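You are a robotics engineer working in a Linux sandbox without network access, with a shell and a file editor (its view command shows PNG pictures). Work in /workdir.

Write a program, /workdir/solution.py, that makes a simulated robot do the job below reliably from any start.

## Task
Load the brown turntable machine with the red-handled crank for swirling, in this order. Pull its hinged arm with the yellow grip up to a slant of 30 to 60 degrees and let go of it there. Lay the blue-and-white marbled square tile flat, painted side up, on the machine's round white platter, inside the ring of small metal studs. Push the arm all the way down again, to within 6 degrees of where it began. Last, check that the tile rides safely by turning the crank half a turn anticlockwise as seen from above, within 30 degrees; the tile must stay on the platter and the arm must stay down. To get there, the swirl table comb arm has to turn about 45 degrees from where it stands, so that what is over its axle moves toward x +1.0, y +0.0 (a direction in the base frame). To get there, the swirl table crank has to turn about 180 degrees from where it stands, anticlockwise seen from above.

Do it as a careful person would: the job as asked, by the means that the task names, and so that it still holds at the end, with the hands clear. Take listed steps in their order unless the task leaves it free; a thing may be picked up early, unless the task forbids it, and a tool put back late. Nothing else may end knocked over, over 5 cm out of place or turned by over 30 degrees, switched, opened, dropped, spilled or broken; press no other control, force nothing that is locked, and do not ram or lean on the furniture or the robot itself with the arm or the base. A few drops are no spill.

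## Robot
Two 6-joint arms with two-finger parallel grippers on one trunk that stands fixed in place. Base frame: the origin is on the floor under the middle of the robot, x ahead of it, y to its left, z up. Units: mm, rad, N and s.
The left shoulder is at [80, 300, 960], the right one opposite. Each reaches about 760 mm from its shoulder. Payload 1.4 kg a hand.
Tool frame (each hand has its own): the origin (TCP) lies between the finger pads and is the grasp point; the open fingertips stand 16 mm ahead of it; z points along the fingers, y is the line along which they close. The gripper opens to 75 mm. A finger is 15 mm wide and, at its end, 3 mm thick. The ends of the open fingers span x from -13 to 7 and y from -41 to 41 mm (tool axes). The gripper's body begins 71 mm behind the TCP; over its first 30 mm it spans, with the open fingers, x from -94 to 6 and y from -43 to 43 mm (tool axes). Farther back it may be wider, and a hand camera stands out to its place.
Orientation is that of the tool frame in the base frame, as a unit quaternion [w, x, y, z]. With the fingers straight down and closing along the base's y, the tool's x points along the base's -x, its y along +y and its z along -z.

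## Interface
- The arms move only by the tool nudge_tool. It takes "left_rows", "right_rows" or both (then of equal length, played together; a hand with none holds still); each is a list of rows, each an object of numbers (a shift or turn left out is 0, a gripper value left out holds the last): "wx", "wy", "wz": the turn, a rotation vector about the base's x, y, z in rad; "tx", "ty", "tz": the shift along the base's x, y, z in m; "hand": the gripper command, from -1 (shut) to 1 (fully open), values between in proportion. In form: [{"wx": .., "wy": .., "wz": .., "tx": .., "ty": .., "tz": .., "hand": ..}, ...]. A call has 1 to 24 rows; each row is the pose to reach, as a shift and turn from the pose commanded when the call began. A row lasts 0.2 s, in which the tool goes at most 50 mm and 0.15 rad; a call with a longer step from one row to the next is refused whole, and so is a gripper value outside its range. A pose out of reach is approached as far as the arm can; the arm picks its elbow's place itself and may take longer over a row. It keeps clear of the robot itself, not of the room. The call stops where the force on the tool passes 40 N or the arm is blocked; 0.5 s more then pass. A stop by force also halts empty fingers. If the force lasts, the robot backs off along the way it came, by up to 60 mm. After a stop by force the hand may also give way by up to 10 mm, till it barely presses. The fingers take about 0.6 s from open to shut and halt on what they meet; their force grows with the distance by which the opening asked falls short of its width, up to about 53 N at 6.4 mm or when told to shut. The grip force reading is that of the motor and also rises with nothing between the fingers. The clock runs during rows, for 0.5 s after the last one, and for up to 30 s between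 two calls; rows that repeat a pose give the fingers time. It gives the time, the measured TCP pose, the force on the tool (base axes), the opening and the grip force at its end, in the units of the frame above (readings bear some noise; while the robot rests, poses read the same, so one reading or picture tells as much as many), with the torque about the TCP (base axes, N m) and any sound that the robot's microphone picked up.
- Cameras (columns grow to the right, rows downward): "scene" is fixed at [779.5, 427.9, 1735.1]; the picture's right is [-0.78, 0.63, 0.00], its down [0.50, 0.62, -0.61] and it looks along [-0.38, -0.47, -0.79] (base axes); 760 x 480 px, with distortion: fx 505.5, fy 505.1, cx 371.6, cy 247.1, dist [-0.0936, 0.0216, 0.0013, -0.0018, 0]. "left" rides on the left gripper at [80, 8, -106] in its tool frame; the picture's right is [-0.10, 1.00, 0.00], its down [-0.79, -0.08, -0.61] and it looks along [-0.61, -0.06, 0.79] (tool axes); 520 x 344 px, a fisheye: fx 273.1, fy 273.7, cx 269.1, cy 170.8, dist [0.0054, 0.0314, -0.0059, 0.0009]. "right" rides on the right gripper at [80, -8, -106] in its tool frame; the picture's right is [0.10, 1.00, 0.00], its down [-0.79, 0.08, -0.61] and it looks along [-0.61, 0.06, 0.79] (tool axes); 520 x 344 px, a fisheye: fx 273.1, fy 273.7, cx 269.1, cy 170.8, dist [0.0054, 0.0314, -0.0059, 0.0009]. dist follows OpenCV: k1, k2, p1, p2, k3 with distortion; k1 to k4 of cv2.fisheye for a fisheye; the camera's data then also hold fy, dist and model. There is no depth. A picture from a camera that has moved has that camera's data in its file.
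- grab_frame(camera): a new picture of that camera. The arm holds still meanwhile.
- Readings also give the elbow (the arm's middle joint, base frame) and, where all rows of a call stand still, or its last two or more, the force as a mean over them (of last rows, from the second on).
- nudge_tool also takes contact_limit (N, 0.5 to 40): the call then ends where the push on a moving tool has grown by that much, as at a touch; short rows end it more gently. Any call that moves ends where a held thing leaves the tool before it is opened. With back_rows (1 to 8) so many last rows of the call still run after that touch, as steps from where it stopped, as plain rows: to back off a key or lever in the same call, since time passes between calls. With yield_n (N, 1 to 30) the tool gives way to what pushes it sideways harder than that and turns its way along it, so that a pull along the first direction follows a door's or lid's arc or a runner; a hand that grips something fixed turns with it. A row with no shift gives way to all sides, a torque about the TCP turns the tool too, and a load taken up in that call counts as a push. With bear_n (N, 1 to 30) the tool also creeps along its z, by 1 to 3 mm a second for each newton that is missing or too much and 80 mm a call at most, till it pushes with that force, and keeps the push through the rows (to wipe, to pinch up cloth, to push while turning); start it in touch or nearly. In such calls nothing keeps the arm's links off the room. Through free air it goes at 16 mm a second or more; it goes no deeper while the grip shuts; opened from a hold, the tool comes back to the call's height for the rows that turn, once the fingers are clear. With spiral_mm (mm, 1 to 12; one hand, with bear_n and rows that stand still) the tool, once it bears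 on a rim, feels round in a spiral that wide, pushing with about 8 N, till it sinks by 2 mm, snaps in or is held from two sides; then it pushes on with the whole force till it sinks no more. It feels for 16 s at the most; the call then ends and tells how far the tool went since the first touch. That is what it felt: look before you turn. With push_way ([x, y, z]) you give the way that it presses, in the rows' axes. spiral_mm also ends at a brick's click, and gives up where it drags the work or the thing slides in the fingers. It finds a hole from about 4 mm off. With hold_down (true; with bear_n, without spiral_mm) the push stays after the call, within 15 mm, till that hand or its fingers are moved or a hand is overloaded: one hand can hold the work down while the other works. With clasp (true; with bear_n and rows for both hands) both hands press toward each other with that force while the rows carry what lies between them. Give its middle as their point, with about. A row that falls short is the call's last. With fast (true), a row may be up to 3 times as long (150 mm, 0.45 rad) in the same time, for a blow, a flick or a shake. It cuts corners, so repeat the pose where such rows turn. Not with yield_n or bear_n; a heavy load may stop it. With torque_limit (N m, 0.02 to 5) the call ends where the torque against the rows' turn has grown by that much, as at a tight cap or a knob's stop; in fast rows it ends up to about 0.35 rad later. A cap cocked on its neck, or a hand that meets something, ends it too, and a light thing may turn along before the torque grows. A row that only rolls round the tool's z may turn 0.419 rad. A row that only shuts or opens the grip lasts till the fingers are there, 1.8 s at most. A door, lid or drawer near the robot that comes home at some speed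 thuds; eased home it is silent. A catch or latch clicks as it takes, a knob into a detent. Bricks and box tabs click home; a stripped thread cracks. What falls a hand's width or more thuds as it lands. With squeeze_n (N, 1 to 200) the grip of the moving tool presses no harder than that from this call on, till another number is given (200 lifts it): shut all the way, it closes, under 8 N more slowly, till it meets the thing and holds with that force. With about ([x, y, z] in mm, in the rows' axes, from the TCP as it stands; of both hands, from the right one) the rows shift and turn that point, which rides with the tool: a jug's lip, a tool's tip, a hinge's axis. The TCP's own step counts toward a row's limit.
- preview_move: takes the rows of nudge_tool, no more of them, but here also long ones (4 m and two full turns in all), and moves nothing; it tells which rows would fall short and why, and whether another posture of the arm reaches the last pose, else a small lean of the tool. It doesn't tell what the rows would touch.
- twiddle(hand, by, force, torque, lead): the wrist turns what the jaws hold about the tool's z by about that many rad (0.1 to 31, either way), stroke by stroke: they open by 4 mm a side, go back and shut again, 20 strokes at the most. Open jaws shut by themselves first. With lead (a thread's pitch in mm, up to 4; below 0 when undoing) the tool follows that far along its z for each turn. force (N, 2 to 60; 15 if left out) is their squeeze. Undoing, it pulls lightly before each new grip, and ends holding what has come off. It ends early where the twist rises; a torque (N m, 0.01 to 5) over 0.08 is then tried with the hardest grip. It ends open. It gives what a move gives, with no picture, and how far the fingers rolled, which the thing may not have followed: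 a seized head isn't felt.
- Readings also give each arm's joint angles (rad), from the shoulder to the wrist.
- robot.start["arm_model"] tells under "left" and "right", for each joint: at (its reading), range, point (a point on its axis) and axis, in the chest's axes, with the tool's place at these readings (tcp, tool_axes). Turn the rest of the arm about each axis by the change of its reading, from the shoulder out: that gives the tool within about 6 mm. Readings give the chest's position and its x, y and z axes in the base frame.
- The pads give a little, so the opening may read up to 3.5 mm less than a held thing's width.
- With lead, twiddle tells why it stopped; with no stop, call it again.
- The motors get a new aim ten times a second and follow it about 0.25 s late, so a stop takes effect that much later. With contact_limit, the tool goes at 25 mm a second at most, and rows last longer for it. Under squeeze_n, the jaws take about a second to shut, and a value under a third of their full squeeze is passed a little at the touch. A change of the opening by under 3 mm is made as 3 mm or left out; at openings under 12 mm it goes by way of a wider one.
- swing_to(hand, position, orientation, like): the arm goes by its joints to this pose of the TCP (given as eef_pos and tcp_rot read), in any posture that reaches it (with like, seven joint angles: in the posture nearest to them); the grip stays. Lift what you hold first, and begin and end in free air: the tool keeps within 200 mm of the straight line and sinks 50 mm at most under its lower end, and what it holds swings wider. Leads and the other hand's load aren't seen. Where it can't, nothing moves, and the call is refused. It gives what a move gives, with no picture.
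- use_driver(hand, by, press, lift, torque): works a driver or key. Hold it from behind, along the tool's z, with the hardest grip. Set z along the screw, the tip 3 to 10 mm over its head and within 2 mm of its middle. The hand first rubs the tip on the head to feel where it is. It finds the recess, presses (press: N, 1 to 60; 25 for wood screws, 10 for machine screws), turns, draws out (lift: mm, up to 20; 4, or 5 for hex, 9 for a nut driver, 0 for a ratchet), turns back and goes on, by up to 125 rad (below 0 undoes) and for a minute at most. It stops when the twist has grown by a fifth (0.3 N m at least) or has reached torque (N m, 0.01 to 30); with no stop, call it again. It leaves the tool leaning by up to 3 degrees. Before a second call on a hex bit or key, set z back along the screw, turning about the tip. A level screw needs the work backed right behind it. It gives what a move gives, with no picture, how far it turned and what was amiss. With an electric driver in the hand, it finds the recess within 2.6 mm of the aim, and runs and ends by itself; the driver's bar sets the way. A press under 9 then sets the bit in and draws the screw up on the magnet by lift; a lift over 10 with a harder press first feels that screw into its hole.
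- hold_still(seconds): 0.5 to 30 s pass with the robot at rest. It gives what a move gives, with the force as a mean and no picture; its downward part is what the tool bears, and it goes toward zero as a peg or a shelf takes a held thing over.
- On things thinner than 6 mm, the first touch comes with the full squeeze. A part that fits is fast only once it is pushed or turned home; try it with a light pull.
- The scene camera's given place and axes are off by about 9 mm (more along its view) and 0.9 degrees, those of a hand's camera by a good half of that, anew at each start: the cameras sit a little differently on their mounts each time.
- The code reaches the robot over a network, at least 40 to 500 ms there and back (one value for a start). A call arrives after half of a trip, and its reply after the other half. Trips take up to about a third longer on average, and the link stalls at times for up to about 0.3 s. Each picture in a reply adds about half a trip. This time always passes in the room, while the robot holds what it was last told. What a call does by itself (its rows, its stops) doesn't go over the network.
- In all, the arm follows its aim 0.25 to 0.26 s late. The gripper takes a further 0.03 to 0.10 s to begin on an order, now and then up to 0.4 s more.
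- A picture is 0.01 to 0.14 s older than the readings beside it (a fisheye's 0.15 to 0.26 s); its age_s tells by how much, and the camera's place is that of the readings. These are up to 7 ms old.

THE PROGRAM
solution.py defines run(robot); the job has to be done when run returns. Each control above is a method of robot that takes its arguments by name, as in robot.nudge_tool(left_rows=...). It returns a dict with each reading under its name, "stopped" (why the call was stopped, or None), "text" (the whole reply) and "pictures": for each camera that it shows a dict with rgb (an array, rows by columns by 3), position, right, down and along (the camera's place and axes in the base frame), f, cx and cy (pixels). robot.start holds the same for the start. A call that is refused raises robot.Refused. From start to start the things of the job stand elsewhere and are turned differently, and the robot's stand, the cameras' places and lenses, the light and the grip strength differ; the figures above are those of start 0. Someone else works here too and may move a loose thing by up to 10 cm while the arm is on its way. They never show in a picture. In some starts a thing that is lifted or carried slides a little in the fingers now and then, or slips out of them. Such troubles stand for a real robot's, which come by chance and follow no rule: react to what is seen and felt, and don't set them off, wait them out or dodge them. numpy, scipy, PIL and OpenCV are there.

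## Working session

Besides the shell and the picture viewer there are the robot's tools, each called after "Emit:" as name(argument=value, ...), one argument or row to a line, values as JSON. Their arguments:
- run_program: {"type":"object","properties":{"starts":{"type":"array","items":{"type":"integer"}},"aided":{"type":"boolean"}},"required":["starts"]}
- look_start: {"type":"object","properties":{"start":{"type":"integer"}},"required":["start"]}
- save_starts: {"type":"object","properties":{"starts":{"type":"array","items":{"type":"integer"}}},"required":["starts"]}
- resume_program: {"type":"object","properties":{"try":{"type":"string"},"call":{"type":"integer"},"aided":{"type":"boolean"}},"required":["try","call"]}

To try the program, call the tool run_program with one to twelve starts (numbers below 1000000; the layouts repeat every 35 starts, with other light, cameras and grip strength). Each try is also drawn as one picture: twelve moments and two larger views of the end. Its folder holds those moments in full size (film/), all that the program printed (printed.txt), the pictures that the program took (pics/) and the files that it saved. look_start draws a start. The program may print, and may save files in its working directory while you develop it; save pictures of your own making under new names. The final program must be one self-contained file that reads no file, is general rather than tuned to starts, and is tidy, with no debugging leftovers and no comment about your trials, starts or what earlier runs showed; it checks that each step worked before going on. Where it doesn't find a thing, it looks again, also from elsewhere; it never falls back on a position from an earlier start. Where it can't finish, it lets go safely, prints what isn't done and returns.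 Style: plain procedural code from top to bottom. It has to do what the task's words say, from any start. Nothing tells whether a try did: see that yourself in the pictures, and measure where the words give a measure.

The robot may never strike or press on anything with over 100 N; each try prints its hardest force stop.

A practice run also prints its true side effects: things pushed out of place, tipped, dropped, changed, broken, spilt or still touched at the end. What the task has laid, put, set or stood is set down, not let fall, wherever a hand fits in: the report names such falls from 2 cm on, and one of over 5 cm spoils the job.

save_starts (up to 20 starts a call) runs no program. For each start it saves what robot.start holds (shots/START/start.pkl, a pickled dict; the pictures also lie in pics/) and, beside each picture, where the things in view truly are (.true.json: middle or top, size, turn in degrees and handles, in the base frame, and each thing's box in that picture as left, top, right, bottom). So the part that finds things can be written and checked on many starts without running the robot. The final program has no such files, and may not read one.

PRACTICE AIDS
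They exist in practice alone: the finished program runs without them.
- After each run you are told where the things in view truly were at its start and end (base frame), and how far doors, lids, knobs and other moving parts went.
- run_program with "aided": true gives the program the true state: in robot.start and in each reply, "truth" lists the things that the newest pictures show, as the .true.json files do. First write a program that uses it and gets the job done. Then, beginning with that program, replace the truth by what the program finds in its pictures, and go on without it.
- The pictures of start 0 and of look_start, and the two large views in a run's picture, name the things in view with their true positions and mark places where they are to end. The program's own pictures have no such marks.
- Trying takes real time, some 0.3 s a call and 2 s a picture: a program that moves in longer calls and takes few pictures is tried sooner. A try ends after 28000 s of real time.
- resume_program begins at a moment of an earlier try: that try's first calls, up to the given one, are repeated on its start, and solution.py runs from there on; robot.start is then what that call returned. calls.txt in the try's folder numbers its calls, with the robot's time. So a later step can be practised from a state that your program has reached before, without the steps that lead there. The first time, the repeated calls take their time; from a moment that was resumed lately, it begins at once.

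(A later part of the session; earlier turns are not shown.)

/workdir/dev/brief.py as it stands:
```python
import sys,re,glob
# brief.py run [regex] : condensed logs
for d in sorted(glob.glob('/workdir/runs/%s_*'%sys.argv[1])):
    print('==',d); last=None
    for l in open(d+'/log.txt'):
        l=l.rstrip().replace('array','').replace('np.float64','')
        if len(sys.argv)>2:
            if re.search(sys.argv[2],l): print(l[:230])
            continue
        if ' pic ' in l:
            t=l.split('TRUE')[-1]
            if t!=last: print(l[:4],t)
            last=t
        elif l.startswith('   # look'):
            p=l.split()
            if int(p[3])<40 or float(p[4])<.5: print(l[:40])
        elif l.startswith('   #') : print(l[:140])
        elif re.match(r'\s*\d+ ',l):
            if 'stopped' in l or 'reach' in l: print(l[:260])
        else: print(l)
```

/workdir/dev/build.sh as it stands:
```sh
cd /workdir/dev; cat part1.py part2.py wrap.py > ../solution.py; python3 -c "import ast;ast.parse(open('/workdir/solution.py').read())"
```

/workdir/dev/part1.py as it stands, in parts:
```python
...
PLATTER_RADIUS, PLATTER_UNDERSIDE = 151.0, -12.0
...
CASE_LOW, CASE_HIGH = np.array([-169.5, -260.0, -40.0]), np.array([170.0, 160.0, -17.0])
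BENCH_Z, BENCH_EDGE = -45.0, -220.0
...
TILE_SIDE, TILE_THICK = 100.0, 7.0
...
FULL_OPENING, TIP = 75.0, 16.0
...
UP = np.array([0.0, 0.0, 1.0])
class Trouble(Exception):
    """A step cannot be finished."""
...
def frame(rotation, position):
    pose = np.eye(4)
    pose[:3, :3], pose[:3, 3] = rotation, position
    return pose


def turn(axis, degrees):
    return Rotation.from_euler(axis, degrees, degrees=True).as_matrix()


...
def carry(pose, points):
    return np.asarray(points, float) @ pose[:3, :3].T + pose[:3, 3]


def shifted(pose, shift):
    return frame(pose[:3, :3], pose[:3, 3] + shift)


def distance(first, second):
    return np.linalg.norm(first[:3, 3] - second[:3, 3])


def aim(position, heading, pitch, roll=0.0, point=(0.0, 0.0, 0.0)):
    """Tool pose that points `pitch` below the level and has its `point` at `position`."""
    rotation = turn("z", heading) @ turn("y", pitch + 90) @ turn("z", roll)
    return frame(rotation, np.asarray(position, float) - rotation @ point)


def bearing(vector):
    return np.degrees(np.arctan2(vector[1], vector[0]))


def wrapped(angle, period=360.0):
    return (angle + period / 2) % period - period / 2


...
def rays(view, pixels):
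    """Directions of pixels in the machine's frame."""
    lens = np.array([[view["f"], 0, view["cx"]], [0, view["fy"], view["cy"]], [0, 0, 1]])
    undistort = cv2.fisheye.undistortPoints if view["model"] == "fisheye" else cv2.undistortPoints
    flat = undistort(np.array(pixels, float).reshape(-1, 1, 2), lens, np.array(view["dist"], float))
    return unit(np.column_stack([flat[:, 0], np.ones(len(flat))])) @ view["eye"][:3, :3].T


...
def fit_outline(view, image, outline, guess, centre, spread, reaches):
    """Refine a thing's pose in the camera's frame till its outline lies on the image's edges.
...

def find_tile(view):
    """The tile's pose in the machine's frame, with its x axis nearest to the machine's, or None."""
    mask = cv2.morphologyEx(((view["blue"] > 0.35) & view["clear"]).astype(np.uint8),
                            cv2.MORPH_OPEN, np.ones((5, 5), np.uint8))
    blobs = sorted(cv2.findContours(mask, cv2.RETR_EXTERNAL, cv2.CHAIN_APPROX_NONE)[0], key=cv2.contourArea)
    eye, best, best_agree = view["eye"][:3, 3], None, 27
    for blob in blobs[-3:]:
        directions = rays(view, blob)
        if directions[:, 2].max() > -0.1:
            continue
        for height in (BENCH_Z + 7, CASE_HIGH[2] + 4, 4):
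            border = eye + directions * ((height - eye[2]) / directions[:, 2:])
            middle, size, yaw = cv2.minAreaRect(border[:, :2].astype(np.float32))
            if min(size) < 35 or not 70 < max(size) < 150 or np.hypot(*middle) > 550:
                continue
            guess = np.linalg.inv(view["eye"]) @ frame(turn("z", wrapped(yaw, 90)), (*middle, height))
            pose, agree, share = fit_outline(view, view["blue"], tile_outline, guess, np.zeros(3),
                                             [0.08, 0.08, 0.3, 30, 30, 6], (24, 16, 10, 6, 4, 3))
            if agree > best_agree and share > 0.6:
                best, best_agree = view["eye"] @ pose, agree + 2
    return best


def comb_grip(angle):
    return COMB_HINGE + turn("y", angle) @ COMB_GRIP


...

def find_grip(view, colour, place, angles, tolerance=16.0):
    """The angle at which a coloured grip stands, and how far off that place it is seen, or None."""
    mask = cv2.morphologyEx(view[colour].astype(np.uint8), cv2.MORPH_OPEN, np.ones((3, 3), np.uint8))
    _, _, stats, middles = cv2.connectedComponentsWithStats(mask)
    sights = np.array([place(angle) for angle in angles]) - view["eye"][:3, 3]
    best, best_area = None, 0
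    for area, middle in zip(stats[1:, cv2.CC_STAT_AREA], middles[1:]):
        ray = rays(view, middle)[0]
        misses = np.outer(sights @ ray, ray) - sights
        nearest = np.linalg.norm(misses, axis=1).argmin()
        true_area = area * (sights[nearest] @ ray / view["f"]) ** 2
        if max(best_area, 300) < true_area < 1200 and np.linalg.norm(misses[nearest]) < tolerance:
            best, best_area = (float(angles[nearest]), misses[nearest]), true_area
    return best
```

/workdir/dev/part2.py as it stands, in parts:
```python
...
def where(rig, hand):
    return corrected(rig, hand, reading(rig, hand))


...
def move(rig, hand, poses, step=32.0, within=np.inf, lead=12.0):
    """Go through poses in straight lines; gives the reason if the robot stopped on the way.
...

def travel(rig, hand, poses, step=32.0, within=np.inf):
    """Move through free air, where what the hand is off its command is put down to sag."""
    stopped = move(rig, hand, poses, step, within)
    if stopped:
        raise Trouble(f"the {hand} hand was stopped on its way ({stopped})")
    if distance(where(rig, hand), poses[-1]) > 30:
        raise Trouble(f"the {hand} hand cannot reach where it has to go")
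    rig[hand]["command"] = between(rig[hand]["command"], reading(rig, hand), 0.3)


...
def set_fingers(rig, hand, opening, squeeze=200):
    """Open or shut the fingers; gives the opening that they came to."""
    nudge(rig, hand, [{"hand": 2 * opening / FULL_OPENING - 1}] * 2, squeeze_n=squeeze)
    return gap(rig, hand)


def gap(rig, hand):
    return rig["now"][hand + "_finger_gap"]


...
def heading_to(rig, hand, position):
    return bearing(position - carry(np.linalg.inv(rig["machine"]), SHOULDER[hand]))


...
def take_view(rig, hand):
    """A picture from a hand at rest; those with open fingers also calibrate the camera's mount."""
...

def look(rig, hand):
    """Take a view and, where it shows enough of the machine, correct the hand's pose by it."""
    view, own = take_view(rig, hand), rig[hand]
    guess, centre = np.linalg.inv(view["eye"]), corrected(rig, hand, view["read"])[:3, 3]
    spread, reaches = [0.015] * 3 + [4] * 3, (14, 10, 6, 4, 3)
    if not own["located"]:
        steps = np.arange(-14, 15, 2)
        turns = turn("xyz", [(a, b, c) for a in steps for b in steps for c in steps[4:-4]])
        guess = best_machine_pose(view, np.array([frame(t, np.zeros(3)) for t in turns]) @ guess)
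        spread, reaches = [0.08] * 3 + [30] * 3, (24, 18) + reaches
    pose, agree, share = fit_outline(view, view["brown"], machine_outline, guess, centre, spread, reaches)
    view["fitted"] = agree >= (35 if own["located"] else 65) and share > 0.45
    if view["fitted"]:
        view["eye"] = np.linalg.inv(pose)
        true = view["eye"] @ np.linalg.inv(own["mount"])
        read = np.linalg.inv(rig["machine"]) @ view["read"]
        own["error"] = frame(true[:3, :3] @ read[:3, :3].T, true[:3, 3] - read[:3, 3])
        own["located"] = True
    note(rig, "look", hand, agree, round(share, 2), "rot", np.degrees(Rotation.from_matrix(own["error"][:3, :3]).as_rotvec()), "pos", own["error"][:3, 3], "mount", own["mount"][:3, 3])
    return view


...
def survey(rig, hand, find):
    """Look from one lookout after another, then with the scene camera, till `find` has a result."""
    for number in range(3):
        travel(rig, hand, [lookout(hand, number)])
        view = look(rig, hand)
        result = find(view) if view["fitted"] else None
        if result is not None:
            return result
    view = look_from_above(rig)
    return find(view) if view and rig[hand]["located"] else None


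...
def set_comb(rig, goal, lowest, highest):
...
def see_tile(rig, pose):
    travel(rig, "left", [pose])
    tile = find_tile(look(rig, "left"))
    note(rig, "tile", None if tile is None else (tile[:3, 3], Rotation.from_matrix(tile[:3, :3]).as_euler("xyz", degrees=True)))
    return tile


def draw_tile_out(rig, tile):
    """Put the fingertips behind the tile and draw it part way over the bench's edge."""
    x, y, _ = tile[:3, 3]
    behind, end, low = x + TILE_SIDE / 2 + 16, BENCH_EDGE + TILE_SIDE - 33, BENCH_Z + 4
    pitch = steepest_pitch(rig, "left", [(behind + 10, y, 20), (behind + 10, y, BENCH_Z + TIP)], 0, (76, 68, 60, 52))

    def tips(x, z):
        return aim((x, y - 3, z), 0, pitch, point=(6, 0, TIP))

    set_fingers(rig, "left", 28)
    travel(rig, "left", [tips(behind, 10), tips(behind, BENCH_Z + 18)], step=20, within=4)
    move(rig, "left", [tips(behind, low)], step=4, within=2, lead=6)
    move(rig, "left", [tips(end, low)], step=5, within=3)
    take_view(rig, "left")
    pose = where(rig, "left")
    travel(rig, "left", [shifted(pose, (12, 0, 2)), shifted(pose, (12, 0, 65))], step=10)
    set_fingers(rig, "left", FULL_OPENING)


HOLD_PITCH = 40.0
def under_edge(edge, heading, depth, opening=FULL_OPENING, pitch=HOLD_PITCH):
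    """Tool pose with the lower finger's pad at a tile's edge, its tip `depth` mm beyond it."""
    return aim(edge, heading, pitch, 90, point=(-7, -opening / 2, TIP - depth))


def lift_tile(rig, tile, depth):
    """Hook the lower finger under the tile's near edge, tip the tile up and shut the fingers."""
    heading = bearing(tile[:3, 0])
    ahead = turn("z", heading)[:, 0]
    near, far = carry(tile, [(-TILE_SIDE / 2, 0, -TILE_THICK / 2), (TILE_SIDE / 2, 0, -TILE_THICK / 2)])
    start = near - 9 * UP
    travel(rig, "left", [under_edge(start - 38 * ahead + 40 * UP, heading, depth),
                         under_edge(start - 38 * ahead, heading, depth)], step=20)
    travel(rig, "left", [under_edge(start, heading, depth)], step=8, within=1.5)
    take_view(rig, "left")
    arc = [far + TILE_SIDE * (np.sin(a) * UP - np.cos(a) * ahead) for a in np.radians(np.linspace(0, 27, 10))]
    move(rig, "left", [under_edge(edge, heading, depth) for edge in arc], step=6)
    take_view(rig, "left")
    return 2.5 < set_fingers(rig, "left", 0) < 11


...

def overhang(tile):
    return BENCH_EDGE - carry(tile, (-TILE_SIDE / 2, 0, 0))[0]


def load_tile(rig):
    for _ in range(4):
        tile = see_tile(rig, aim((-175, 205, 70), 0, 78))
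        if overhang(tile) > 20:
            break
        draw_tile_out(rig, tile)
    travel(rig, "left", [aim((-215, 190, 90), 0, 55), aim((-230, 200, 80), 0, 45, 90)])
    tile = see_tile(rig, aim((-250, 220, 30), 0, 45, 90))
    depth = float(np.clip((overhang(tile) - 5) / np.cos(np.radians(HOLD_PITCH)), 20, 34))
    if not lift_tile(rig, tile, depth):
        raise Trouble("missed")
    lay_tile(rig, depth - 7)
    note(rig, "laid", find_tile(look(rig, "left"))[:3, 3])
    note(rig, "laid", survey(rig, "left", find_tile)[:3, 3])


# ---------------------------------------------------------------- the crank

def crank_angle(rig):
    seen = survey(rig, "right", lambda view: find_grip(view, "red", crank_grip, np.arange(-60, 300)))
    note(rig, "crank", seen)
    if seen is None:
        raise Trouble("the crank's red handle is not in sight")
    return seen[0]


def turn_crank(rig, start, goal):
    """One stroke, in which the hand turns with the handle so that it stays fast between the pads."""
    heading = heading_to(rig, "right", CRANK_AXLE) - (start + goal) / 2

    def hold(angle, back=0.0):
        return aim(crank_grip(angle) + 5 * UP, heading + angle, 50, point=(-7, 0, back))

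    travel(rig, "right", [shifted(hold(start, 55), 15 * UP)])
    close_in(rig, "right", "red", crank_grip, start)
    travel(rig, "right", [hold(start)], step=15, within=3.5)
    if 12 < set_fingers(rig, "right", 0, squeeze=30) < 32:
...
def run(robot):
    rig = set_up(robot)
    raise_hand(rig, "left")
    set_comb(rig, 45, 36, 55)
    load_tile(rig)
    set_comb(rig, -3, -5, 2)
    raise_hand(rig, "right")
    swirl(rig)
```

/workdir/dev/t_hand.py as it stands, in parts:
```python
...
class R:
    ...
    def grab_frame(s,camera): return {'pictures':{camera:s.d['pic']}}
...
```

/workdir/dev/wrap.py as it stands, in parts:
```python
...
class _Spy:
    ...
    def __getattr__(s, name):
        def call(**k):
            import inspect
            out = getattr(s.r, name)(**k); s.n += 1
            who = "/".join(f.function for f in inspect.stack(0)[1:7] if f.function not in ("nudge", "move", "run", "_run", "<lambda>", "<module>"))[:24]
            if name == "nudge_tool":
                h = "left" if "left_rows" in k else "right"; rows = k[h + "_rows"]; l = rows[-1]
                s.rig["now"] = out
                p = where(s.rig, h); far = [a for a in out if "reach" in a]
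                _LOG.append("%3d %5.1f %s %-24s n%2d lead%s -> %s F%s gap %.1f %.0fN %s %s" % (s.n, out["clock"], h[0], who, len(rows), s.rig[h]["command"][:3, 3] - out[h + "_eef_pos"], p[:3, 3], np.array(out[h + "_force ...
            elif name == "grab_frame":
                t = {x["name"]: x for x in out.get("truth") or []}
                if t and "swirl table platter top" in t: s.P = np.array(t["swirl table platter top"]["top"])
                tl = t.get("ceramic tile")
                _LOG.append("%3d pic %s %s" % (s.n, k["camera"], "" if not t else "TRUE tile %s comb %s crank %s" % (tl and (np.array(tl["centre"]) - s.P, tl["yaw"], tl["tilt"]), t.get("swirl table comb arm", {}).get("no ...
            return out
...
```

```bash
cd /workdir && sed -n '/swing_comb/,$p' runs/007_start2/log.txt | sed 's/array//g; s/TRUE tile //; s/  */ /g' | grep -v '# look' | cut -c1-150
```

```text
 10 12.2 l travel/swing_comb/set_co n 6 lead[ 0.6 -0.4 -6.3] -> [-57.7 6.6 107.9] F[ 1.6 -0.9 2.5] gap 74.9 0N 
 12 pic left (([-131., 220., -38.]), -180.0, 0) comb -0.0 crank 0.0
 # close_in (-1.0, ([-0.2, -2.6, 7.6]))
 13 15.4 l travel/swing_comb/set_co n 4 lead[4.3 1.1 2. ] -> [-12.8 -1. 74.7] F[-5.8 1.7 -1. ] gap 74.9 0N 
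 14 16.4 l travel/swing_comb/set_co n 1 lead[ 2.2 2. -0.5] -> [-6.3 -0.9 79.3] F[-3.8 2.1 -1. ] gap 74.9 0N 
 15 21.2 l set_fingers/swing_comb/s n 2 lead[ 0.6 0.8 -1.5] -> [-5.4 -0.3 80.4] F[-3.7 1.2 0. ] gap 20.1 12N 
 16 26.1 l swing_comb/set_comb n20 lead[ 2.8 -0.7 5.4] -> [ 64.8 0.7 199.1] F[-2.4 1.6 -0.6] gap 20.1 12N 
 17 27.1 l swing_comb/set_comb n 1 lead[ 1.7 -1.1 8.1] -> [ 68.6 0.5 201.7] F[-7.1 2.2 -3.6] gap 20.1 12N 
 18 28.0 l let_go/swing_comb/set_co n 1 lead[0.3 0.3 0. ] -> [ 68.3 0.2 201.7] F[-4.6 1.2 -1.5] gap 20.1 12N 
 19 30.1 l set_fingers/let_go/swing n 2 lead[ 0.3 0.4 -0.2] -> [ 68.3 0.1 201.9] F[ 0.7 -0.1 -1.3] gap 74.9 0N 
 20 31.6 l travel/let_go/swing_comb n 4 lead[-5.6 -1.1 3.7] -> [ 5.2 9.5 208.6] F[ 4.2 -0.7 1.6] gap 74.9 0N 
 21 34.2 l travel/survey/comb_angle n 9 lead[-2.1 2.6 -0.4] -> [-147.9 117.4 130.4] F[ 0.5 -2.2 -1.2] gap 74.9 0N 
 23 pic left (([-131., 220., -38.]), -180.0, 0) comb 42.6 crank 0.0
 # comb (42.0, ([-0.1, -0.3, -0.2]))
 24 37.8 l travel/see_tile/load_til n 5 lead[-2.5 1.2 -3. ] -> [-172.5 203.8 73. ] F[-3.9 -0.9 -1.4] gap 74.9 0N 
 26 pic left (([-131., 220., -38.]), -180.0, 0) comb 42.6 crank 0.0
 # tile (([-131.7, 220.5, -37.3]), ([-0.7, 0.9, -0.1]))
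 28 41.3 l set_fingers/draw_tile_ou n 2 lead[-1.6 -0.2 -1.7] -> [-173.3 201.8 75.8] F[-0.9 -0.5 1.4] gap 27.4 0N 
 29 43.9 l travel/draw_tile_out/loa n 9 lead[-1.1 -2.2 -4.9] -> [-62.5 219.7 -5.2] F[4. 0.9 3.2] gap 27.4 0N 
 30 44.9 l travel/draw_tile_out/loa n 1 lead[-0.9 -2.6 -3.4] -> [-64. 217.8 -11.5] F[0.6 0.2 2.1] gap 27.4 0N 
 31 46.3 l draw_tile_out/load_tile n 3 lead[-0.4 -0.7 -5.2] -> [-63.3 218.2 -18.9] F[0.8 0.3 1.9] gap 27.4 0N 
 32 47.5 l draw_tile_out/load_tile n 2 lead[-0.6 -1.3 -5. ] -> [-63.6 218. -24.2] F[-1.2 -0.1 3.1] gap 27.4 0N 
 33 51.9 l draw_tile_out/load_tile n18 lead[-11.5 -0.4 -0.7] -> [-139.6 217.6 -23.4] F[ 4.8 -0.5 0.5] gap 27.4 0N 
 34 53.3 l draw_tile_out/load_tile n 3 lead[-13. 0.6 -1.4] -> [-149.5 216.5 -23.3] F[5.3 0.5 1.1] gap 27.4 0N 
 36 pic left (([-202., 216., -39.]), -180.0, 5) comb 42.6 crank 0.0
 37 57.9 l travel/draw_tile_out/loa n10 lead[2.3 0.3 9.4] -> [-139.8 216.2 32.2] F[-0.4 -0.1 -2.1] gap 27.4 0N 
 38 59.3 l set_fingers/draw_tile_ou n 2 lead[1.5 0. 4.5] -> [-139.7 216.4 34.3] F[-0.3 -0.3 -1.6] gap 74.9 0N 
 39 60.5 l travel/see_tile/load_til n 2 lead[0.7 1.1 3.7] -> [-175.7 203.9 66.3] F[-4.4 0.5 -3.5] gap 74.9 0N 
 41 pic left (([-203., 216., -39.]), -180.0, 5) comb 42.6 crank 0.0
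 # tile (([-203.9, 216.8, -37.9]), ([-0.2, -3.6, 0.4]))
 42 66.9 l travel/load_tile n19 lead[ 0.1 -0.1 -3.4] -> [-230.1 200.1 83.4] F[ 2.9 -2.2 3.8] gap 74.9 0N 
 43 68.1 l travel/see_tile/load_til n 2 lead[ 0.2 -0.4 -2.4] -> [-250.2 220.4 32.4] F[ 2.8 -1.8 3.5] gap 74.9 0N 
 45 pic left (([-203., 216., -39.]), -180.0, 5) comb 42.6 crank 0.0
 # tile (([-203.2, 218. , -38.3]), ([ 0.5, -4.6, 0.1]))
 46 71.5 l travel/lift_tile/load_ti n 4 lead[-1.8 -2. -2.2] -> [-251. 226.9 -35.4] F[ 0.3 -0.3 2.8] gap 74.9 0N 
 47 73.3 l travel/lift_tile/load_ti n 5 lead[3.3 0.6 4.4] -> [-218.1 224.5 -42. ] F[-3.2 0.2 -0.5] gap 74.9 0N 
 48 74.3 l travel/lift_tile/load_ti n 1 lead[ 2.5 -0.6 3.4] -> [-214.1 226.2 -36.7] F[ 0.8 -0.7 -2.9] gap 74.9 0N 
 49 75.2 l travel/lift_tile/load_ti n 1 lead[1.5 0.1 1.6] -> [-213.8 224.3 -35.8] F[ 0.1 1.4 -1.2] gap 74.9 0N 
 50 76.2 l travel/lift_tile/load_ti n 1 lead[-0.3 -0.3 -0.9] -> [-213.1 225.4 -35.1] F[-0.7 -0.3 2.2] gap 74.9 0N 
 52 pic left (([-203., 216., -39.]), -180.0, 5) comb 42.6 crank 0.0
 53 81.1 l lift_tile/load_tile n12 lead[3.4 1.1 7.3] -> [-207.7 224. 17.5] F[-1.5 0. -3.7] gap 74.9 0N 
 55 pic left (([-193., 218., -21.]), -179.0, 20) comb 42.6 crank 0.0
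 56 84.5 l set_fingers/lift_tile/lo n 2 lead[0.6 1. 2.8] -> [-204.9 224.1 22. ] F[-0.6 0. -1.5] gap 6.6 59N 
 57 86.5 l travel/lay_tile/load_til n 6 lead[ 5.2 2.4 14.5] -> [-210.2 221.8 71.3] F[ 0.4 0.5 -3.9] gap 6.6 59N 
 59 pic left (([-180., 216., 41.]), -179.0, 42) comb 42.6 crank 0.0
 60 92.2 l travel/lay_tile/load_til n16 lead[ 5. -1.4 7.3] -> [-15.7 10.3 78.6] F[-6.3 2.9 -3.8] gap 6.6 59N 
 61 93.2 l travel/lay_tile/load_til n 1 lead[ 5.2 -0.7 8.8] -> [-10.9 8. 84.4] F[-4.3 2.7 -2.8] gap 6.6 59N 
 63 pic left (([23., 5., 55.]), 173.0, 41) comb 42.6 crank -3.9
 64 pic scene (([23., 5., 55.]), 173.0, 41) comb 42.6 crank -3.9
 65 97.7 l lay_tile/load_tile n 8 lead[-0.2 0.5 -4.3] -> [-10.5 8.3 64.2] F[-0.2 0.8 1.2] gap 6.6 59N 
 66 99.3 l set_fingers/lay_tile/loa n 2 lead[-0.3 0.1 -4.7] -> [-10.4 8.7 64.6] F[-1.9 -0.1 0.9] gap 74.9 0N 
 67 pic scene (([16., 6., 21.]), 172.0, 20) comb 42.6 crank -3.9
 68 101.6 l lay_tile/load_tile n 5 lead[-0.8 -0.3 -7.3] -> [-9.4 9. 48.3] F[-0.6 -0.5 1.4] gap 74.9 0N 
 70 pic left (([18., 5., 12.]), 171.0, 10) comb 42.6 crank -3.9
 71 106.1 l lay_tile/load_tile n10 lead[-6.4 1.5 -5.8] -> [-43.5 13.2 46.8] F[ 7.6 -2. 0.3] gap 74.9 0N 
 73 pic left (([17., 6., 3.]), 171.0, 0) comb 42.6 crank -3.9
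 74 109.6 l travel/lay_tile/load_til n 5 lead[-2. 0.1 2.1] -> [-57.7 16.3 98.9] F[-0.9 0.6 -2.5] gap 74.9 0N 
 76 pic left (([17., 6., 3.]), 171.0, 0) comb 42.6 crank -3.9
 # laid [20.1 3.9 1.5]
 77 115.0 l travel/survey/load_tile n14 lead[-3. 0.5 -0.7] -> [-147. 119.4 130.7] F[-1.8 -0.4 -3.1] gap 74.9 0N 
 79 pic left (([17., 6., 3.]), 171.0, 0) comb 42.6 crank -3.9
 # laid [20.2 3.9 1.7]
 80 117.8 l travel/survey/comb_angle n 1 lead[ 0.8 -0.3 -6.9] -> [-150.8 120.3 136.9] F[-3.8 -0.9 -3.7] gap 74.9 0N 
 82 pic left (([17., 6., 3.]), 171.0, 0) comb 42.6 crank -3.9
 # comb (42.0, ([-0.3, -0.6, -0.1]))
 83 122.1 l travel/swing_comb/set_co n 9 lead[-0. -1.4 -8. ] -> [ 5.7 8.2 214.3] F[-2.1 1.3 1.4] gap 74.9 0N 
 85 pic left (([17., 6., 3.]), 171.0, 0) comb 42.6 crank -3.9
 # close_in (42.0, ([-5. , -1.2, 14.2]))
 86 125.4 l travel/swing_comb/set_co n 4 lead[ 1.3 0.6 -4.4] -> [ 58.4 -0.6 202.7] F[-6.2 1.2 -2.4] gap 74.9 0N 
 87 126.4 l travel/swing_comb/set_co n 1 lead[ 1. 1.2 -4.1] -> [ 60. -0.5 198.1] F[-5.5 0.9 -1.7] gap 74.9 0N 
 88 131.2 l set_fingers/swing_comb/s n 2 lead[-0.2 0.2 -3.9] -> [ 60.9 0. 199.1] F[-2.8 0.5 -0.2] gap 21.4 17N 
 89 135.9 l swing_comb/set_comb n20 lead[-1.4 1.2 -9.3] -> [-7.9 -1.2 79.4] F[-0.1 -0.4 0.7] gap 21.4 18N 
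 90 136.9 l swing_comb/set_comb n 1 lead[ -3.2 2. -18.2] -> [-7.5 -0.8 79. ] F[-0.6 -0.9 6.3] gap 21.4 17N 
 91 137.9 l swing_comb/set_comb n 1 lead[ -5. 2.2 -26.5] -> [-7.4 -0.2 78.4] F[-7.3 1.1 7.2] gap 21.4 17N 
 92 138.9 l swing_comb/set_comb n 1 lead[ -6.2 2.4 -32.6] -> [-7.6 -0.3 78.2] F[-5.5 -0.1 8.2] gap 21.4 18N 
 93 140.1 l let_go/swing_comb/set_co n 2 lead[ 0.5 0. -2. ] -> [-8.1 -0.3 80.2] F[ 0.9 -1.5 2.3] gap 21.4 17N 
 94 141.7 l set_fingers/let_go/swing n 2 lead[-0. -0.5 -1.5] -> [-7.6 0.2 79.7] F[-3. 0.8 0.3] gap 74.9 0N 
 95 143.3 l travel/let_go/swing_comb n 4 lead[-4.8 0.7 -1.8] -> [-66.7 7.8 108.9] F[ 4.2 -1.1 0.7] gap 74.9 0N 
 96 145.5 l travel/survey/comb_angle n 7 lead[ 1.3 -0.4 0.1] -> [-151.3 120.4 129.9] F[-4.5 -0.7 -3.4] gap 74.9 0N 
 98 pic left (([17., 6., 3.]), 171.0, 0) comb -0.0 crank -3.9
 # comb (-1.0, ([-0.3, -0.2, -0.3]))
 99 149.0 r travel/raise_hand n 5 lead[0.4 1.7 1. ] -> [-273.7 -402.4 89. ] F[ 1.4 -0.4 -2.2] gap 74.9 0N 
101 pic right (([17., 6., 3.]), 171.0, 0) comb -0.0 crank -3.9
102 152.9 r travel/raise_hand n 7 lead[-1.2 2.8 -2.1] -> [-272.1 -202.8 127.1] F[-2.6 -6.5 -7.3] gap 74.9 0N 
104 pic right (([17., 6., 3.]), 171.0, 0) comb -0.0 crank -3.9
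105 156.6 r travel/survey/crank_angl n 5 lead[ 4.7 0.6 -0.8] -> [-154.7 -145.5 130.8] F[-8.1 -7. -7.3] gap 74.9 0N 
107 pic right (([17., 6., 3.]), 171.0, 0) comb -0.0 crank -3.9
 # crank (1.0, ([-0.2, -0.9, 0.2]))
108 160.1 r travel/turn_crank/swirl n 5 lead[-1.4 -5. 4. ] -> [-138.4 -262.7 82.6] F[4.8 5.2 3. ] gap 74.9 0N 
110 pic right (([17., 6., 3.]), 171.0, 0) comb -0.0 crank -3.9
 # close_in (1.0, ([-3.2, 3.2, -5.2]))
111 163.6 r travel/turn_crank/swirl n 5 lead[-0.6 -1.1 -6.2] -> [-104. -266. 35.7] F[-0.5 1.5 3.4] gap 74.9 0N 
112 164.6 r travel/turn_crank/swirl n 1 lead[-1.9 -1.5 -6.2] -> [-103.3 -266.6 29.6] F[-0.3 1.2 2.3] gap 74.9 0N 
113 168.0 r set_fingers/turn_crank/s n 2 lead[-0.8 -0.8 -3. ] -> [-103.8 -266.9 28.3] F[-1.2 1. 2.1] gap 21.8 31N 
114 171.2 r turn_crank/swirl n12 lead[ 4.4 -1.7 0.2] -> [ -67.7 -246.7 29.3] F[ 1.7 0.3 -0.7] gap 21.8 30N 
116 pic right (([12., 13., 3.]), -160.0, 0) comb -0.0 crank 54.0
117 173.9 r let_go/turn_crank/swirl n 1 lead[ 0.6 -0.9 -0.2] -> [ -68.1 -246.3 29.4] F[4. 1.1 2.2] gap 21.8 31N 
118 175.5 r set_fingers/let_go/turn_ n 2 lead[ 0.9 -0.4 1.4] -> [ -68.4 -246.8 27.8] F[2.1 0.7 1. ] gap 74.9 0N 
119 177.1 r travel/let_go/turn_crank n 4 lead[-0.6 -1.8 11. ] -> [ -89.1 -284.9 70.2] F[-0.3 1.2 -2.5] gap 74.9 0N 
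120 179.3 r travel/survey/crank_angl n 7 lead[ 0.9 3.4 -3.1] -> [-151. -148.3 133.1] F[-6.5 -6.8 -5.6] gap 74.9 0N 
122 pic right (([12., 13., 3.]), -160.0, 0) comb -0.0 crank 54.0
 # crank (54.0, ([-0.6, 0.7, -1. ]))
123 182.6 r travel/turn_crank/swirl n 4 lead[-1.1 -2.7 0.9] -> [-103.1 -245.2 85.7] F[8. 6.1 3.2] gap 74.9 0N 
125 pic right (([12., 13., 3.]), -160.0, 0) comb -0.0 crank 54.0
 # close_in (54.0, ([-1.4, 0.4, -2.5]))
126 186.1 r travel/turn_crank/swirl n 5 lead[ 1.4 1.1 -8.7] -> [ -70.4 -249.4 38.2] F[1.2 1.1 3.1] gap 74.9 0N 
127 187.1 r travel/turn_crank/swirl n 1 lead[ 0.3 0.7 -7.1] -> [ -67.8 -248.1 28. ] F[0.5 0.7 1.8] gap 74.9 0N 
128 190.5 r set_fingers/turn_crank/s n 2 lead[ 0.3 0.6 -4.7] -> [ -67.9 -248.2 27.7] F[-0.9 0.2 1.9] gap 21.4 30N 
129 193.7 r turn_crank/swirl n12 lead[ 1.8 -2.2 0.9] -> [ -64.3 -203.7 28.6] F[-6.4 -1.8 -3.2] gap 21.4 30N 
131 pic right (([ 3., 18., 3.]), -129.0, 0) comb -0.0 crank 116.0
132 196.3 r let_go/turn_crank/swirl n 1 lead[ 0.3 -0.3 -0.1] -> [ -64.6 -203.3 28.8] F[ 1.1 -0.5 0.6] gap 21.4 29N 
133 197.9 r set_fingers/let_go/turn_ n 2 lead[ 0.3 -0.2 0. ] -> [ -64.6 -203.4 28.7] F[1.5 1.2 0.9] gap 74.9 0N 
134 199.5 r travel/let_go/turn_crank n 4 lead[-0.1 -0. 9.7] -> [ -85.4 -243.7 72.3] F[ 2.4 1.8 -1.4] gap 74.9 0N 
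135 201.7 r travel/survey/crank_angl n 7 lead[ 1.7 3.1 -4.8] -> [-151.8 -148.1 134.8] F[-6.9 -8.1 -5.7] gap 74.9 0N 
137 pic right (([ 3., 18., 3.]), -129.0, 0) comb -0.0 crank 116.1
 # crank (117.0, ([-0.8, -0.6, -1.1]))
138 205.0 r travel/turn_crank/swirl n 4 lead[ 4. -1.8 3.9] -> [-104.6 -199. 82.7] F[3.8 3.7 2. ] gap 74.9 0N 
140 pic right (([ 3., 18., 3.]), -129.0, 0) comb -0.0 crank 116.1
 # close_in (117.0, ([-0.6, -1.9, -1.3]))
141 208.5 r travel/turn_crank/swirl n 5 lead[-0.7 -1.2 -9.9] -> [ -64.5 -200.2 39.4] F[-4.4 -1.7 0.9] gap 74.9 0N 
142 209.5 r travel/turn_crank/swirl n 1 lead[-1. -1.4 -7.8] -> [ -65. -201.3 27.5] F[-0.2 1.9 1.4] gap 74.9 0N 
143 213.1 r set_fingers/turn_crank/s n 2 lead[-0.2 -1.5 -3.9] -> [ -65.5 -200.8 25.9] F[-1.9 -0.8 0.9] gap 21.8 30N 
144 216.3 r turn_crank/swirl n12 lead[ 1.4 -3.1 3.7] -> [-104.6 -178.7 25.8] F[-1.6 0.4 -1.1] gap 21.8 31N 
146 pic right (([-6., 17., 3.]), -97.0, 0) comb -0.0 crank 179.5
147 219.0 r let_go/turn_crank/swirl n 1 lead[ 0.2 -0.8 -0.1] -> [-104.9 -177.8 26. ] F[1.8 1.8 1.5] gap 21.8 30N 
148 220.6 r set_fingers/let_go/turn_ n 2 lead[-0.6 -1.1 -0.1] -> [-104.1 -177.5 26. ] F[1.8 1.1 1.1] gap 74.6 0N 
149 222.2 r travel/let_go/turn_crank n 4 lead[-0.8 1.4 9.2] -> [-123.7 -219.4 70.1] F[-0.8 1.4 -3. ] gap 74.6 0N 
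150 224.4 r travel/survey/crank_angl n 7 lead[-2.2 0.1 -4.8] -> [-147.8 -145.2 134.8] F[-8.7 -9.2 -8.4] gap 74.6 0N 
152 pic right (([-6., 17., 3.]), -97.0, 0) comb -0.0 crank 179.4
 # crank (180.0, ([-0.2, 0.3, -0.1]))
```

```bash
cd /workdir && python3 dev/brief.py 007 | sed -n '/start12/,/start2/p; /start6/,$p' | sed 's/  */ /g' | grep -v 'close_in\|# crank\|# comb'
```

```text
== /workdir/runs/007_start12
 # machine [554.8 -7.4 921.5]
 3 tile (([-130., 220., -38.]), -180.0, 0) comb -0.0 crank 0.0
 24 tile (([-130., 220., -38.]), -180.0, 0) comb 42.3 crank 0.0
 # tile (([-131. , 220.6, -37.2]), ([-1.1, 1. , -0.1]))
 37 tile (([-204., 218., -39.]), -179.0, 5) comb 42.3 crank 0.0
 42 tile (([-204., 218., -39.]), -179.0, 8) comb 42.3 crank 0.0
 # tile (([-205.5, 218.3, -38.4]), ([-1.1, -6.8, 0.7]))
 # tile (([-203.6, 217.2, -41. ]), ([-0.6, -8. , 0.9]))
 54 tile (([-195., 216., -19.]), -178.0, 22) comb 42.3 crank 0.0
 58 tile (([-183., 217., 49.]), -179.0, 42) comb 42.3 crank 0.0
 62 tile (([25., -3., 54.]), 164.0, 41) comb 42.3 crank 0.0
 # look left 36 0.72 rot [-1.7 0.8 2
 66 tile (([18., -2., 20.]), 163.0, 20) comb 42.3 crank -0.0
 69 tile (([19., -2., 13.]), 163.0, 11) comb 42.3 crank -0.0
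 72 tile (([17., -1., 3.]), 163.0, 0) comb 42.3 crank -0.0
 # laid [20.7 -4.4 0.5]
 # laid [18.3 -1.1 3.7]
 97 tile (([17., -1., 3.]), 163.0, 0) comb 0.0 crank -0.0
117 tile (([16., 8., 3.]), -168.0, 0) comb 0.0 crank 57.9
132 tile (([10., 14., 3.]), -139.0, 0) comb 0.0 crank 115.7
147 tile (([ 2., 17., 3.]), -109.0, 0) comb 0.0 crank 176.7
== /workdir/runs/007_start2
== /workdir/runs/007_start6
 # machine [606.3 -7.1 911.5]
 3 tile (([-128., 220., -38.]), -180.0, 0) comb -0.0 crank 0.0
 24 tile (([-128., 220., -38.]), -180.0, 0) comb 42.5 crank 0.0
 # tile (([-129.1, 220.3, -36.8]), ([-1. , 1.1, -0.2]))
 41 tile (([-203., 220., -39.]), -179.0, 4) comb 42.5 crank 0.0
 46 tile (([-203., 220., -39.]), -179.0, 8) comb 42.5 crank 0.0
 # tile (([-205. , 220. , -37.5]), ([-1.4, -6.5, 0.8]))
 # tile (([-203.1, 220.7, -40.6]), ([-1.5, -7.8, 0.6]))
 60 tile (([-194., 218., -21.]), -179.0, 20) comb 42.5 crank 0.0
 64 tile (([-180., 219., 43.]), -180.0, 42) comb 42.5 crank 0.0
 68 tile (([ 20., -11., 53.]), 164.0, 41) comb 42.5 crank 0.0
 # look left 31 0.69 rot [-0.2 -2.9 -0
 72 tile (([ 15., -10., 15.]), 164.0, 13) comb 42.5 crank -0.0
 75 tile (([ 17., -11., 11.]), 164.0, 8) comb 42.5 crank -0.0
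 78 tile (([ 18., -10., 3.]), 163.0, 0) comb 42.5 crank -0.0
 # laid [ 20.4 -13.1 1.5]
 # laid [ 43.2 -21.7 -11.7]
102 tile (([ 18., -10., 3.]), 163.0, 0) comb -0.0 crank -0.0
123 tile (([20., -1., 3.]), -171.0, 0) comb -0.0 crank 53.0
129 tile (([20., -1., 3.]), -171.0, 0) comb -0.0 crank 53.1
138 tile (([18., 9., 3.]), -139.0, 0) comb -0.0 crank 116.2
153 tile (([11., 17., 3.]), -109.0, 0) comb -0.0 crank 176.3
159 tile (([11., 17., 3.]), -109.0, 0) comb -0.0 crank 176.4
```

```bash
cd /workdir/dev && python3 - <<'E'
s=open('part1.py').read()
a=s.index('def find_tile'); b=s.index('def comb_grip')
s=s[:a]+'''def ground(x, y):
    """Height of what a thing would lie on."""
    if np.hypot(x, y) < PLATTER_RADIUS:
        return 0.0
    if CASE_LOW[0] < x < CASE_HIGH[0] and CASE_LOW[1] < y < CASE_HIGH[1]:
        return CASE_HIGH[2]
    return BENCH_Z


def find_tile(view):
    """The tile's pose in the machine's frame, with its x axis nearest to the machine's, or None."""
    mask = cv2.morphologyEx(((view["blue"] > 0.35) & view["clear"]).astype(np.uint8),
                            cv2.MORPH_OPEN, np.ones((5, 5), np.uint8))
    blobs = sorted(cv2.findContours(mask, cv2.RETR_EXTERNAL, cv2.CHAIN_APPROX_NONE)[0], key=cv2.contourArea)
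    eye, best, best_agree = view["eye"][:3, 3], None, 27
    for blob in blobs[-3:]:
        directions = rays(view, blob)
        if directions[:, 2].max() > -0.1:
            continue
        for height in (BENCH_Z + 7, CASE_HIGH[2] + 4, 4):
            border = eye + directions * ((height - eye[2]) / directions[:, 2:])
            middle, size, yaw = cv2.minAreaRect(border[:, :2].astype(np.float32))
            if min(size) < 35 or not 70 < max(size) < 150 or np.hypot(*middle) > 550 or height < ground(*middle):
                continue
            guess = np.linalg.inv(view["eye"]) @ frame(turn("z", wrapped(yaw, 90)), (*middle, height))
            pose, agree, share = fit_outline(view, view["blue"], tile_outline, guess, np.zeros(3),
                                             [0.08, 0.08, 0.3, 30, 30, 3], (24, 16, 10, 6, 4, 3))
            if agree > best_agree and share > 0.6:
                best, best_agree = view["eye"] @ pose, agree + 2
    return best


'''+s[b:]
s=s.replace("tolerance=16.0","tolerance=25.0")
open('part1.py','w').write(s)

s=open('part2.py').read()
s=s.replace('''def look(rig, hand):
    """Take a view and, where it shows enough of the machine, correct the hand's pose by it."""''','''def look(rig, hand, afresh=False):
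    """Take a view and, where it shows enough of the machine, correct the hand's pose by it."""''')
s=s.replace('''    if not own["located"]:
        steps''','''    if afresh:
        steps''').replace('''(35 if own["located"] else 65) and share > 0.45''','''(65 if afresh else 35) and share > 0.4''')
s=s.replace('''        view = look(rig, hand)
        result''','''        view = look(rig, hand, afresh=True)
        result''')
s=s.replace("BENCH_EDGE + TILE_SIDE - 33","BENCH_EDGE + TILE_SIDE - 31")
s=s.replace("set_comb(rig, -3, -5, 2)","set_comb(rig, -2, -5, 2)")
a=s.index('def lift_tile'); b=s.index('# ---------------------------------------------------------------- the crank')
s=s[:a]+'''def overhang(tile):
    return BENCH_EDGE - carry(tile, (-TILE_SIDE / 2, 0, 0))[0]


def holds_tile(rig):
    return 2.5 < gap(rig, "left") < 11


def lift_tile(rig, tile):
    """Hook the lower finger under the tile's near edge, tip the tile up and shut the fingers."""
    travel(rig, "left", [aim((-215, 190, 90), 0, 55), aim((-230, 200, 80), 0, 45, 90)])
    tile = see_tile(rig, aim((-250, tile[1, 3], 30), 0, 45, 90))
    if tile is None or overhang(tile) < 20:
        return False
    depth = float(np.clip((overhang(tile) - 5) / np.cos(np.radians(HOLD_PITCH)), 20, 34))
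    heading = bearing(tile[:3, 0])
    ahead = turn("z", heading)[:, 0]
    near, far = carry(tile, [(-TILE_SIDE / 2, 0, -TILE_THICK / 2), (TILE_SIDE / 2, 0, -TILE_THICK / 2)])
    start = near - 9 * UP
    travel(rig, "left", [under_edge(start - 38 * ahead + 40 * UP, heading, depth),
                         under_edge(start - 38 * ahead, heading, depth)], step=20)
    travel(rig, "left", [under_edge(start, heading, depth)], step=8, within=2.5, lead=6)
    take_view(rig, "left")
    arc = [far + TILE_SIDE * (np.sin(a) * UP - np.cos(a) * ahead) for a in np.radians(np.linspace(0, 29, 10))]
    move(rig, "left", [under_edge(edge, heading, depth) for edge in arc], step=6)
    take_view(rig, "left")
    set_fingers(rig, "left", 0)
    return holds_tile(rig)


def lay_tile(rig):
    depth = 21
    heading = 0.5 * heading_to(rig, "left", np.zeros(3))
    ahead = turn("z", heading)[:, 0]
    far_edge = (-7, -TILE_THICK / 2, TIP - depth + TILE_SIDE)
    held = where(rig, "left")
    x, y, _ = carry(held, far_edge)
    for poses in ([shifted(held, (32 - carry(held, far_edge)[2]) * UP)],
                  [aim((x + 10, 110, 32), heading, HOLD_PITCH, 90, far_edge),
                   aim(41 * ahead + 30 * UP, heading, HOLD_PITCH, 90, far_edge)]):
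        stopped = move(rig, "left", poses, step=20, within=5)
        take_view(rig, "left")
        if stopped or not holds_tile(rig):
            rig["robot"].grab_frame(camera="scene")
            return False
    move(rig, "left", [aim(41 * ahead, heading, HOLD_PITCH, 90, far_edge)], step=4)
    set_fingers(rig, "left", FULL_OPENING)
    rest = -57 * ahead + (depth * np.sin(np.radians(HOLD_PITCH)) + 4) * UP
    take_view(rig, "left")
    move(rig, "left", [under_edge(rest, heading, depth)], step=4)
    take_view(rig, "left")
    move(rig, "left", [under_edge(rest - 35 * ahead + 3 * UP, heading, depth)], step=4)
    take_view(rig, "left")
    travel(rig, "left", [under_edge(rest - 45 * ahead + 60 * UP, heading, depth)], step=15)
    return True


def search_tile(rig, first):
    views = [aim((-175, 205, 70), 0, 78), aim((-90, 40, 100), -20, 62)]
    for pose in views[first:] + views[:first]:
        here = where(rig, "left")
        travel(rig, "left", [shifted(here, max(85 - here[2, 3], 0) * UP), aim((-200, 170, 95), 0, 60)][:1 + (distance(here, pose) > 150 or here[2, 0] > -0.1)])
        tile = see_tile(rig, pose)
        if tile is not None:
            return tile
    tile = survey(rig, "left", find_tile)
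    if tile is None:
        raise Trouble("the tile is not in sight")
    return tile


def load_tile(rig):
    tile = search_tile(rig, 0)
    for _ in range(6):
        laid = False
        if np.hypot(*tile[:2, 3]) < 30:
            return
        if ground(*tile[:2, 3]) > BENCH_Z:
            rig["robot"].grab_frame(camera="scene")
            raise Trouble("tile elsewhere")
        if overhang(tile) < 23:
            draw_tile_out(rig, tile)
        else:
            laid = lift_tile(rig, tile) and lay_tile(rig)
            set_fingers(rig, "left", FULL_OPENING)
        tile = search_tile(rig, int(laid))
    raise Trouble("tile not laid")


'''+s[b:]
s=s.replace("def travel(rig, hand, poses, step=32.0, within=np.inf):","def travel(rig, hand, poses, step=32.0, within=np.inf, lead=12.0):").replace("stopped = move(rig, hand, poses, step, within)","stopped = move(rig, hand, poses, step, within, lead)")
open('part2.py','w').write(s)
E
sh build.sh
```

```text
(no output)
```

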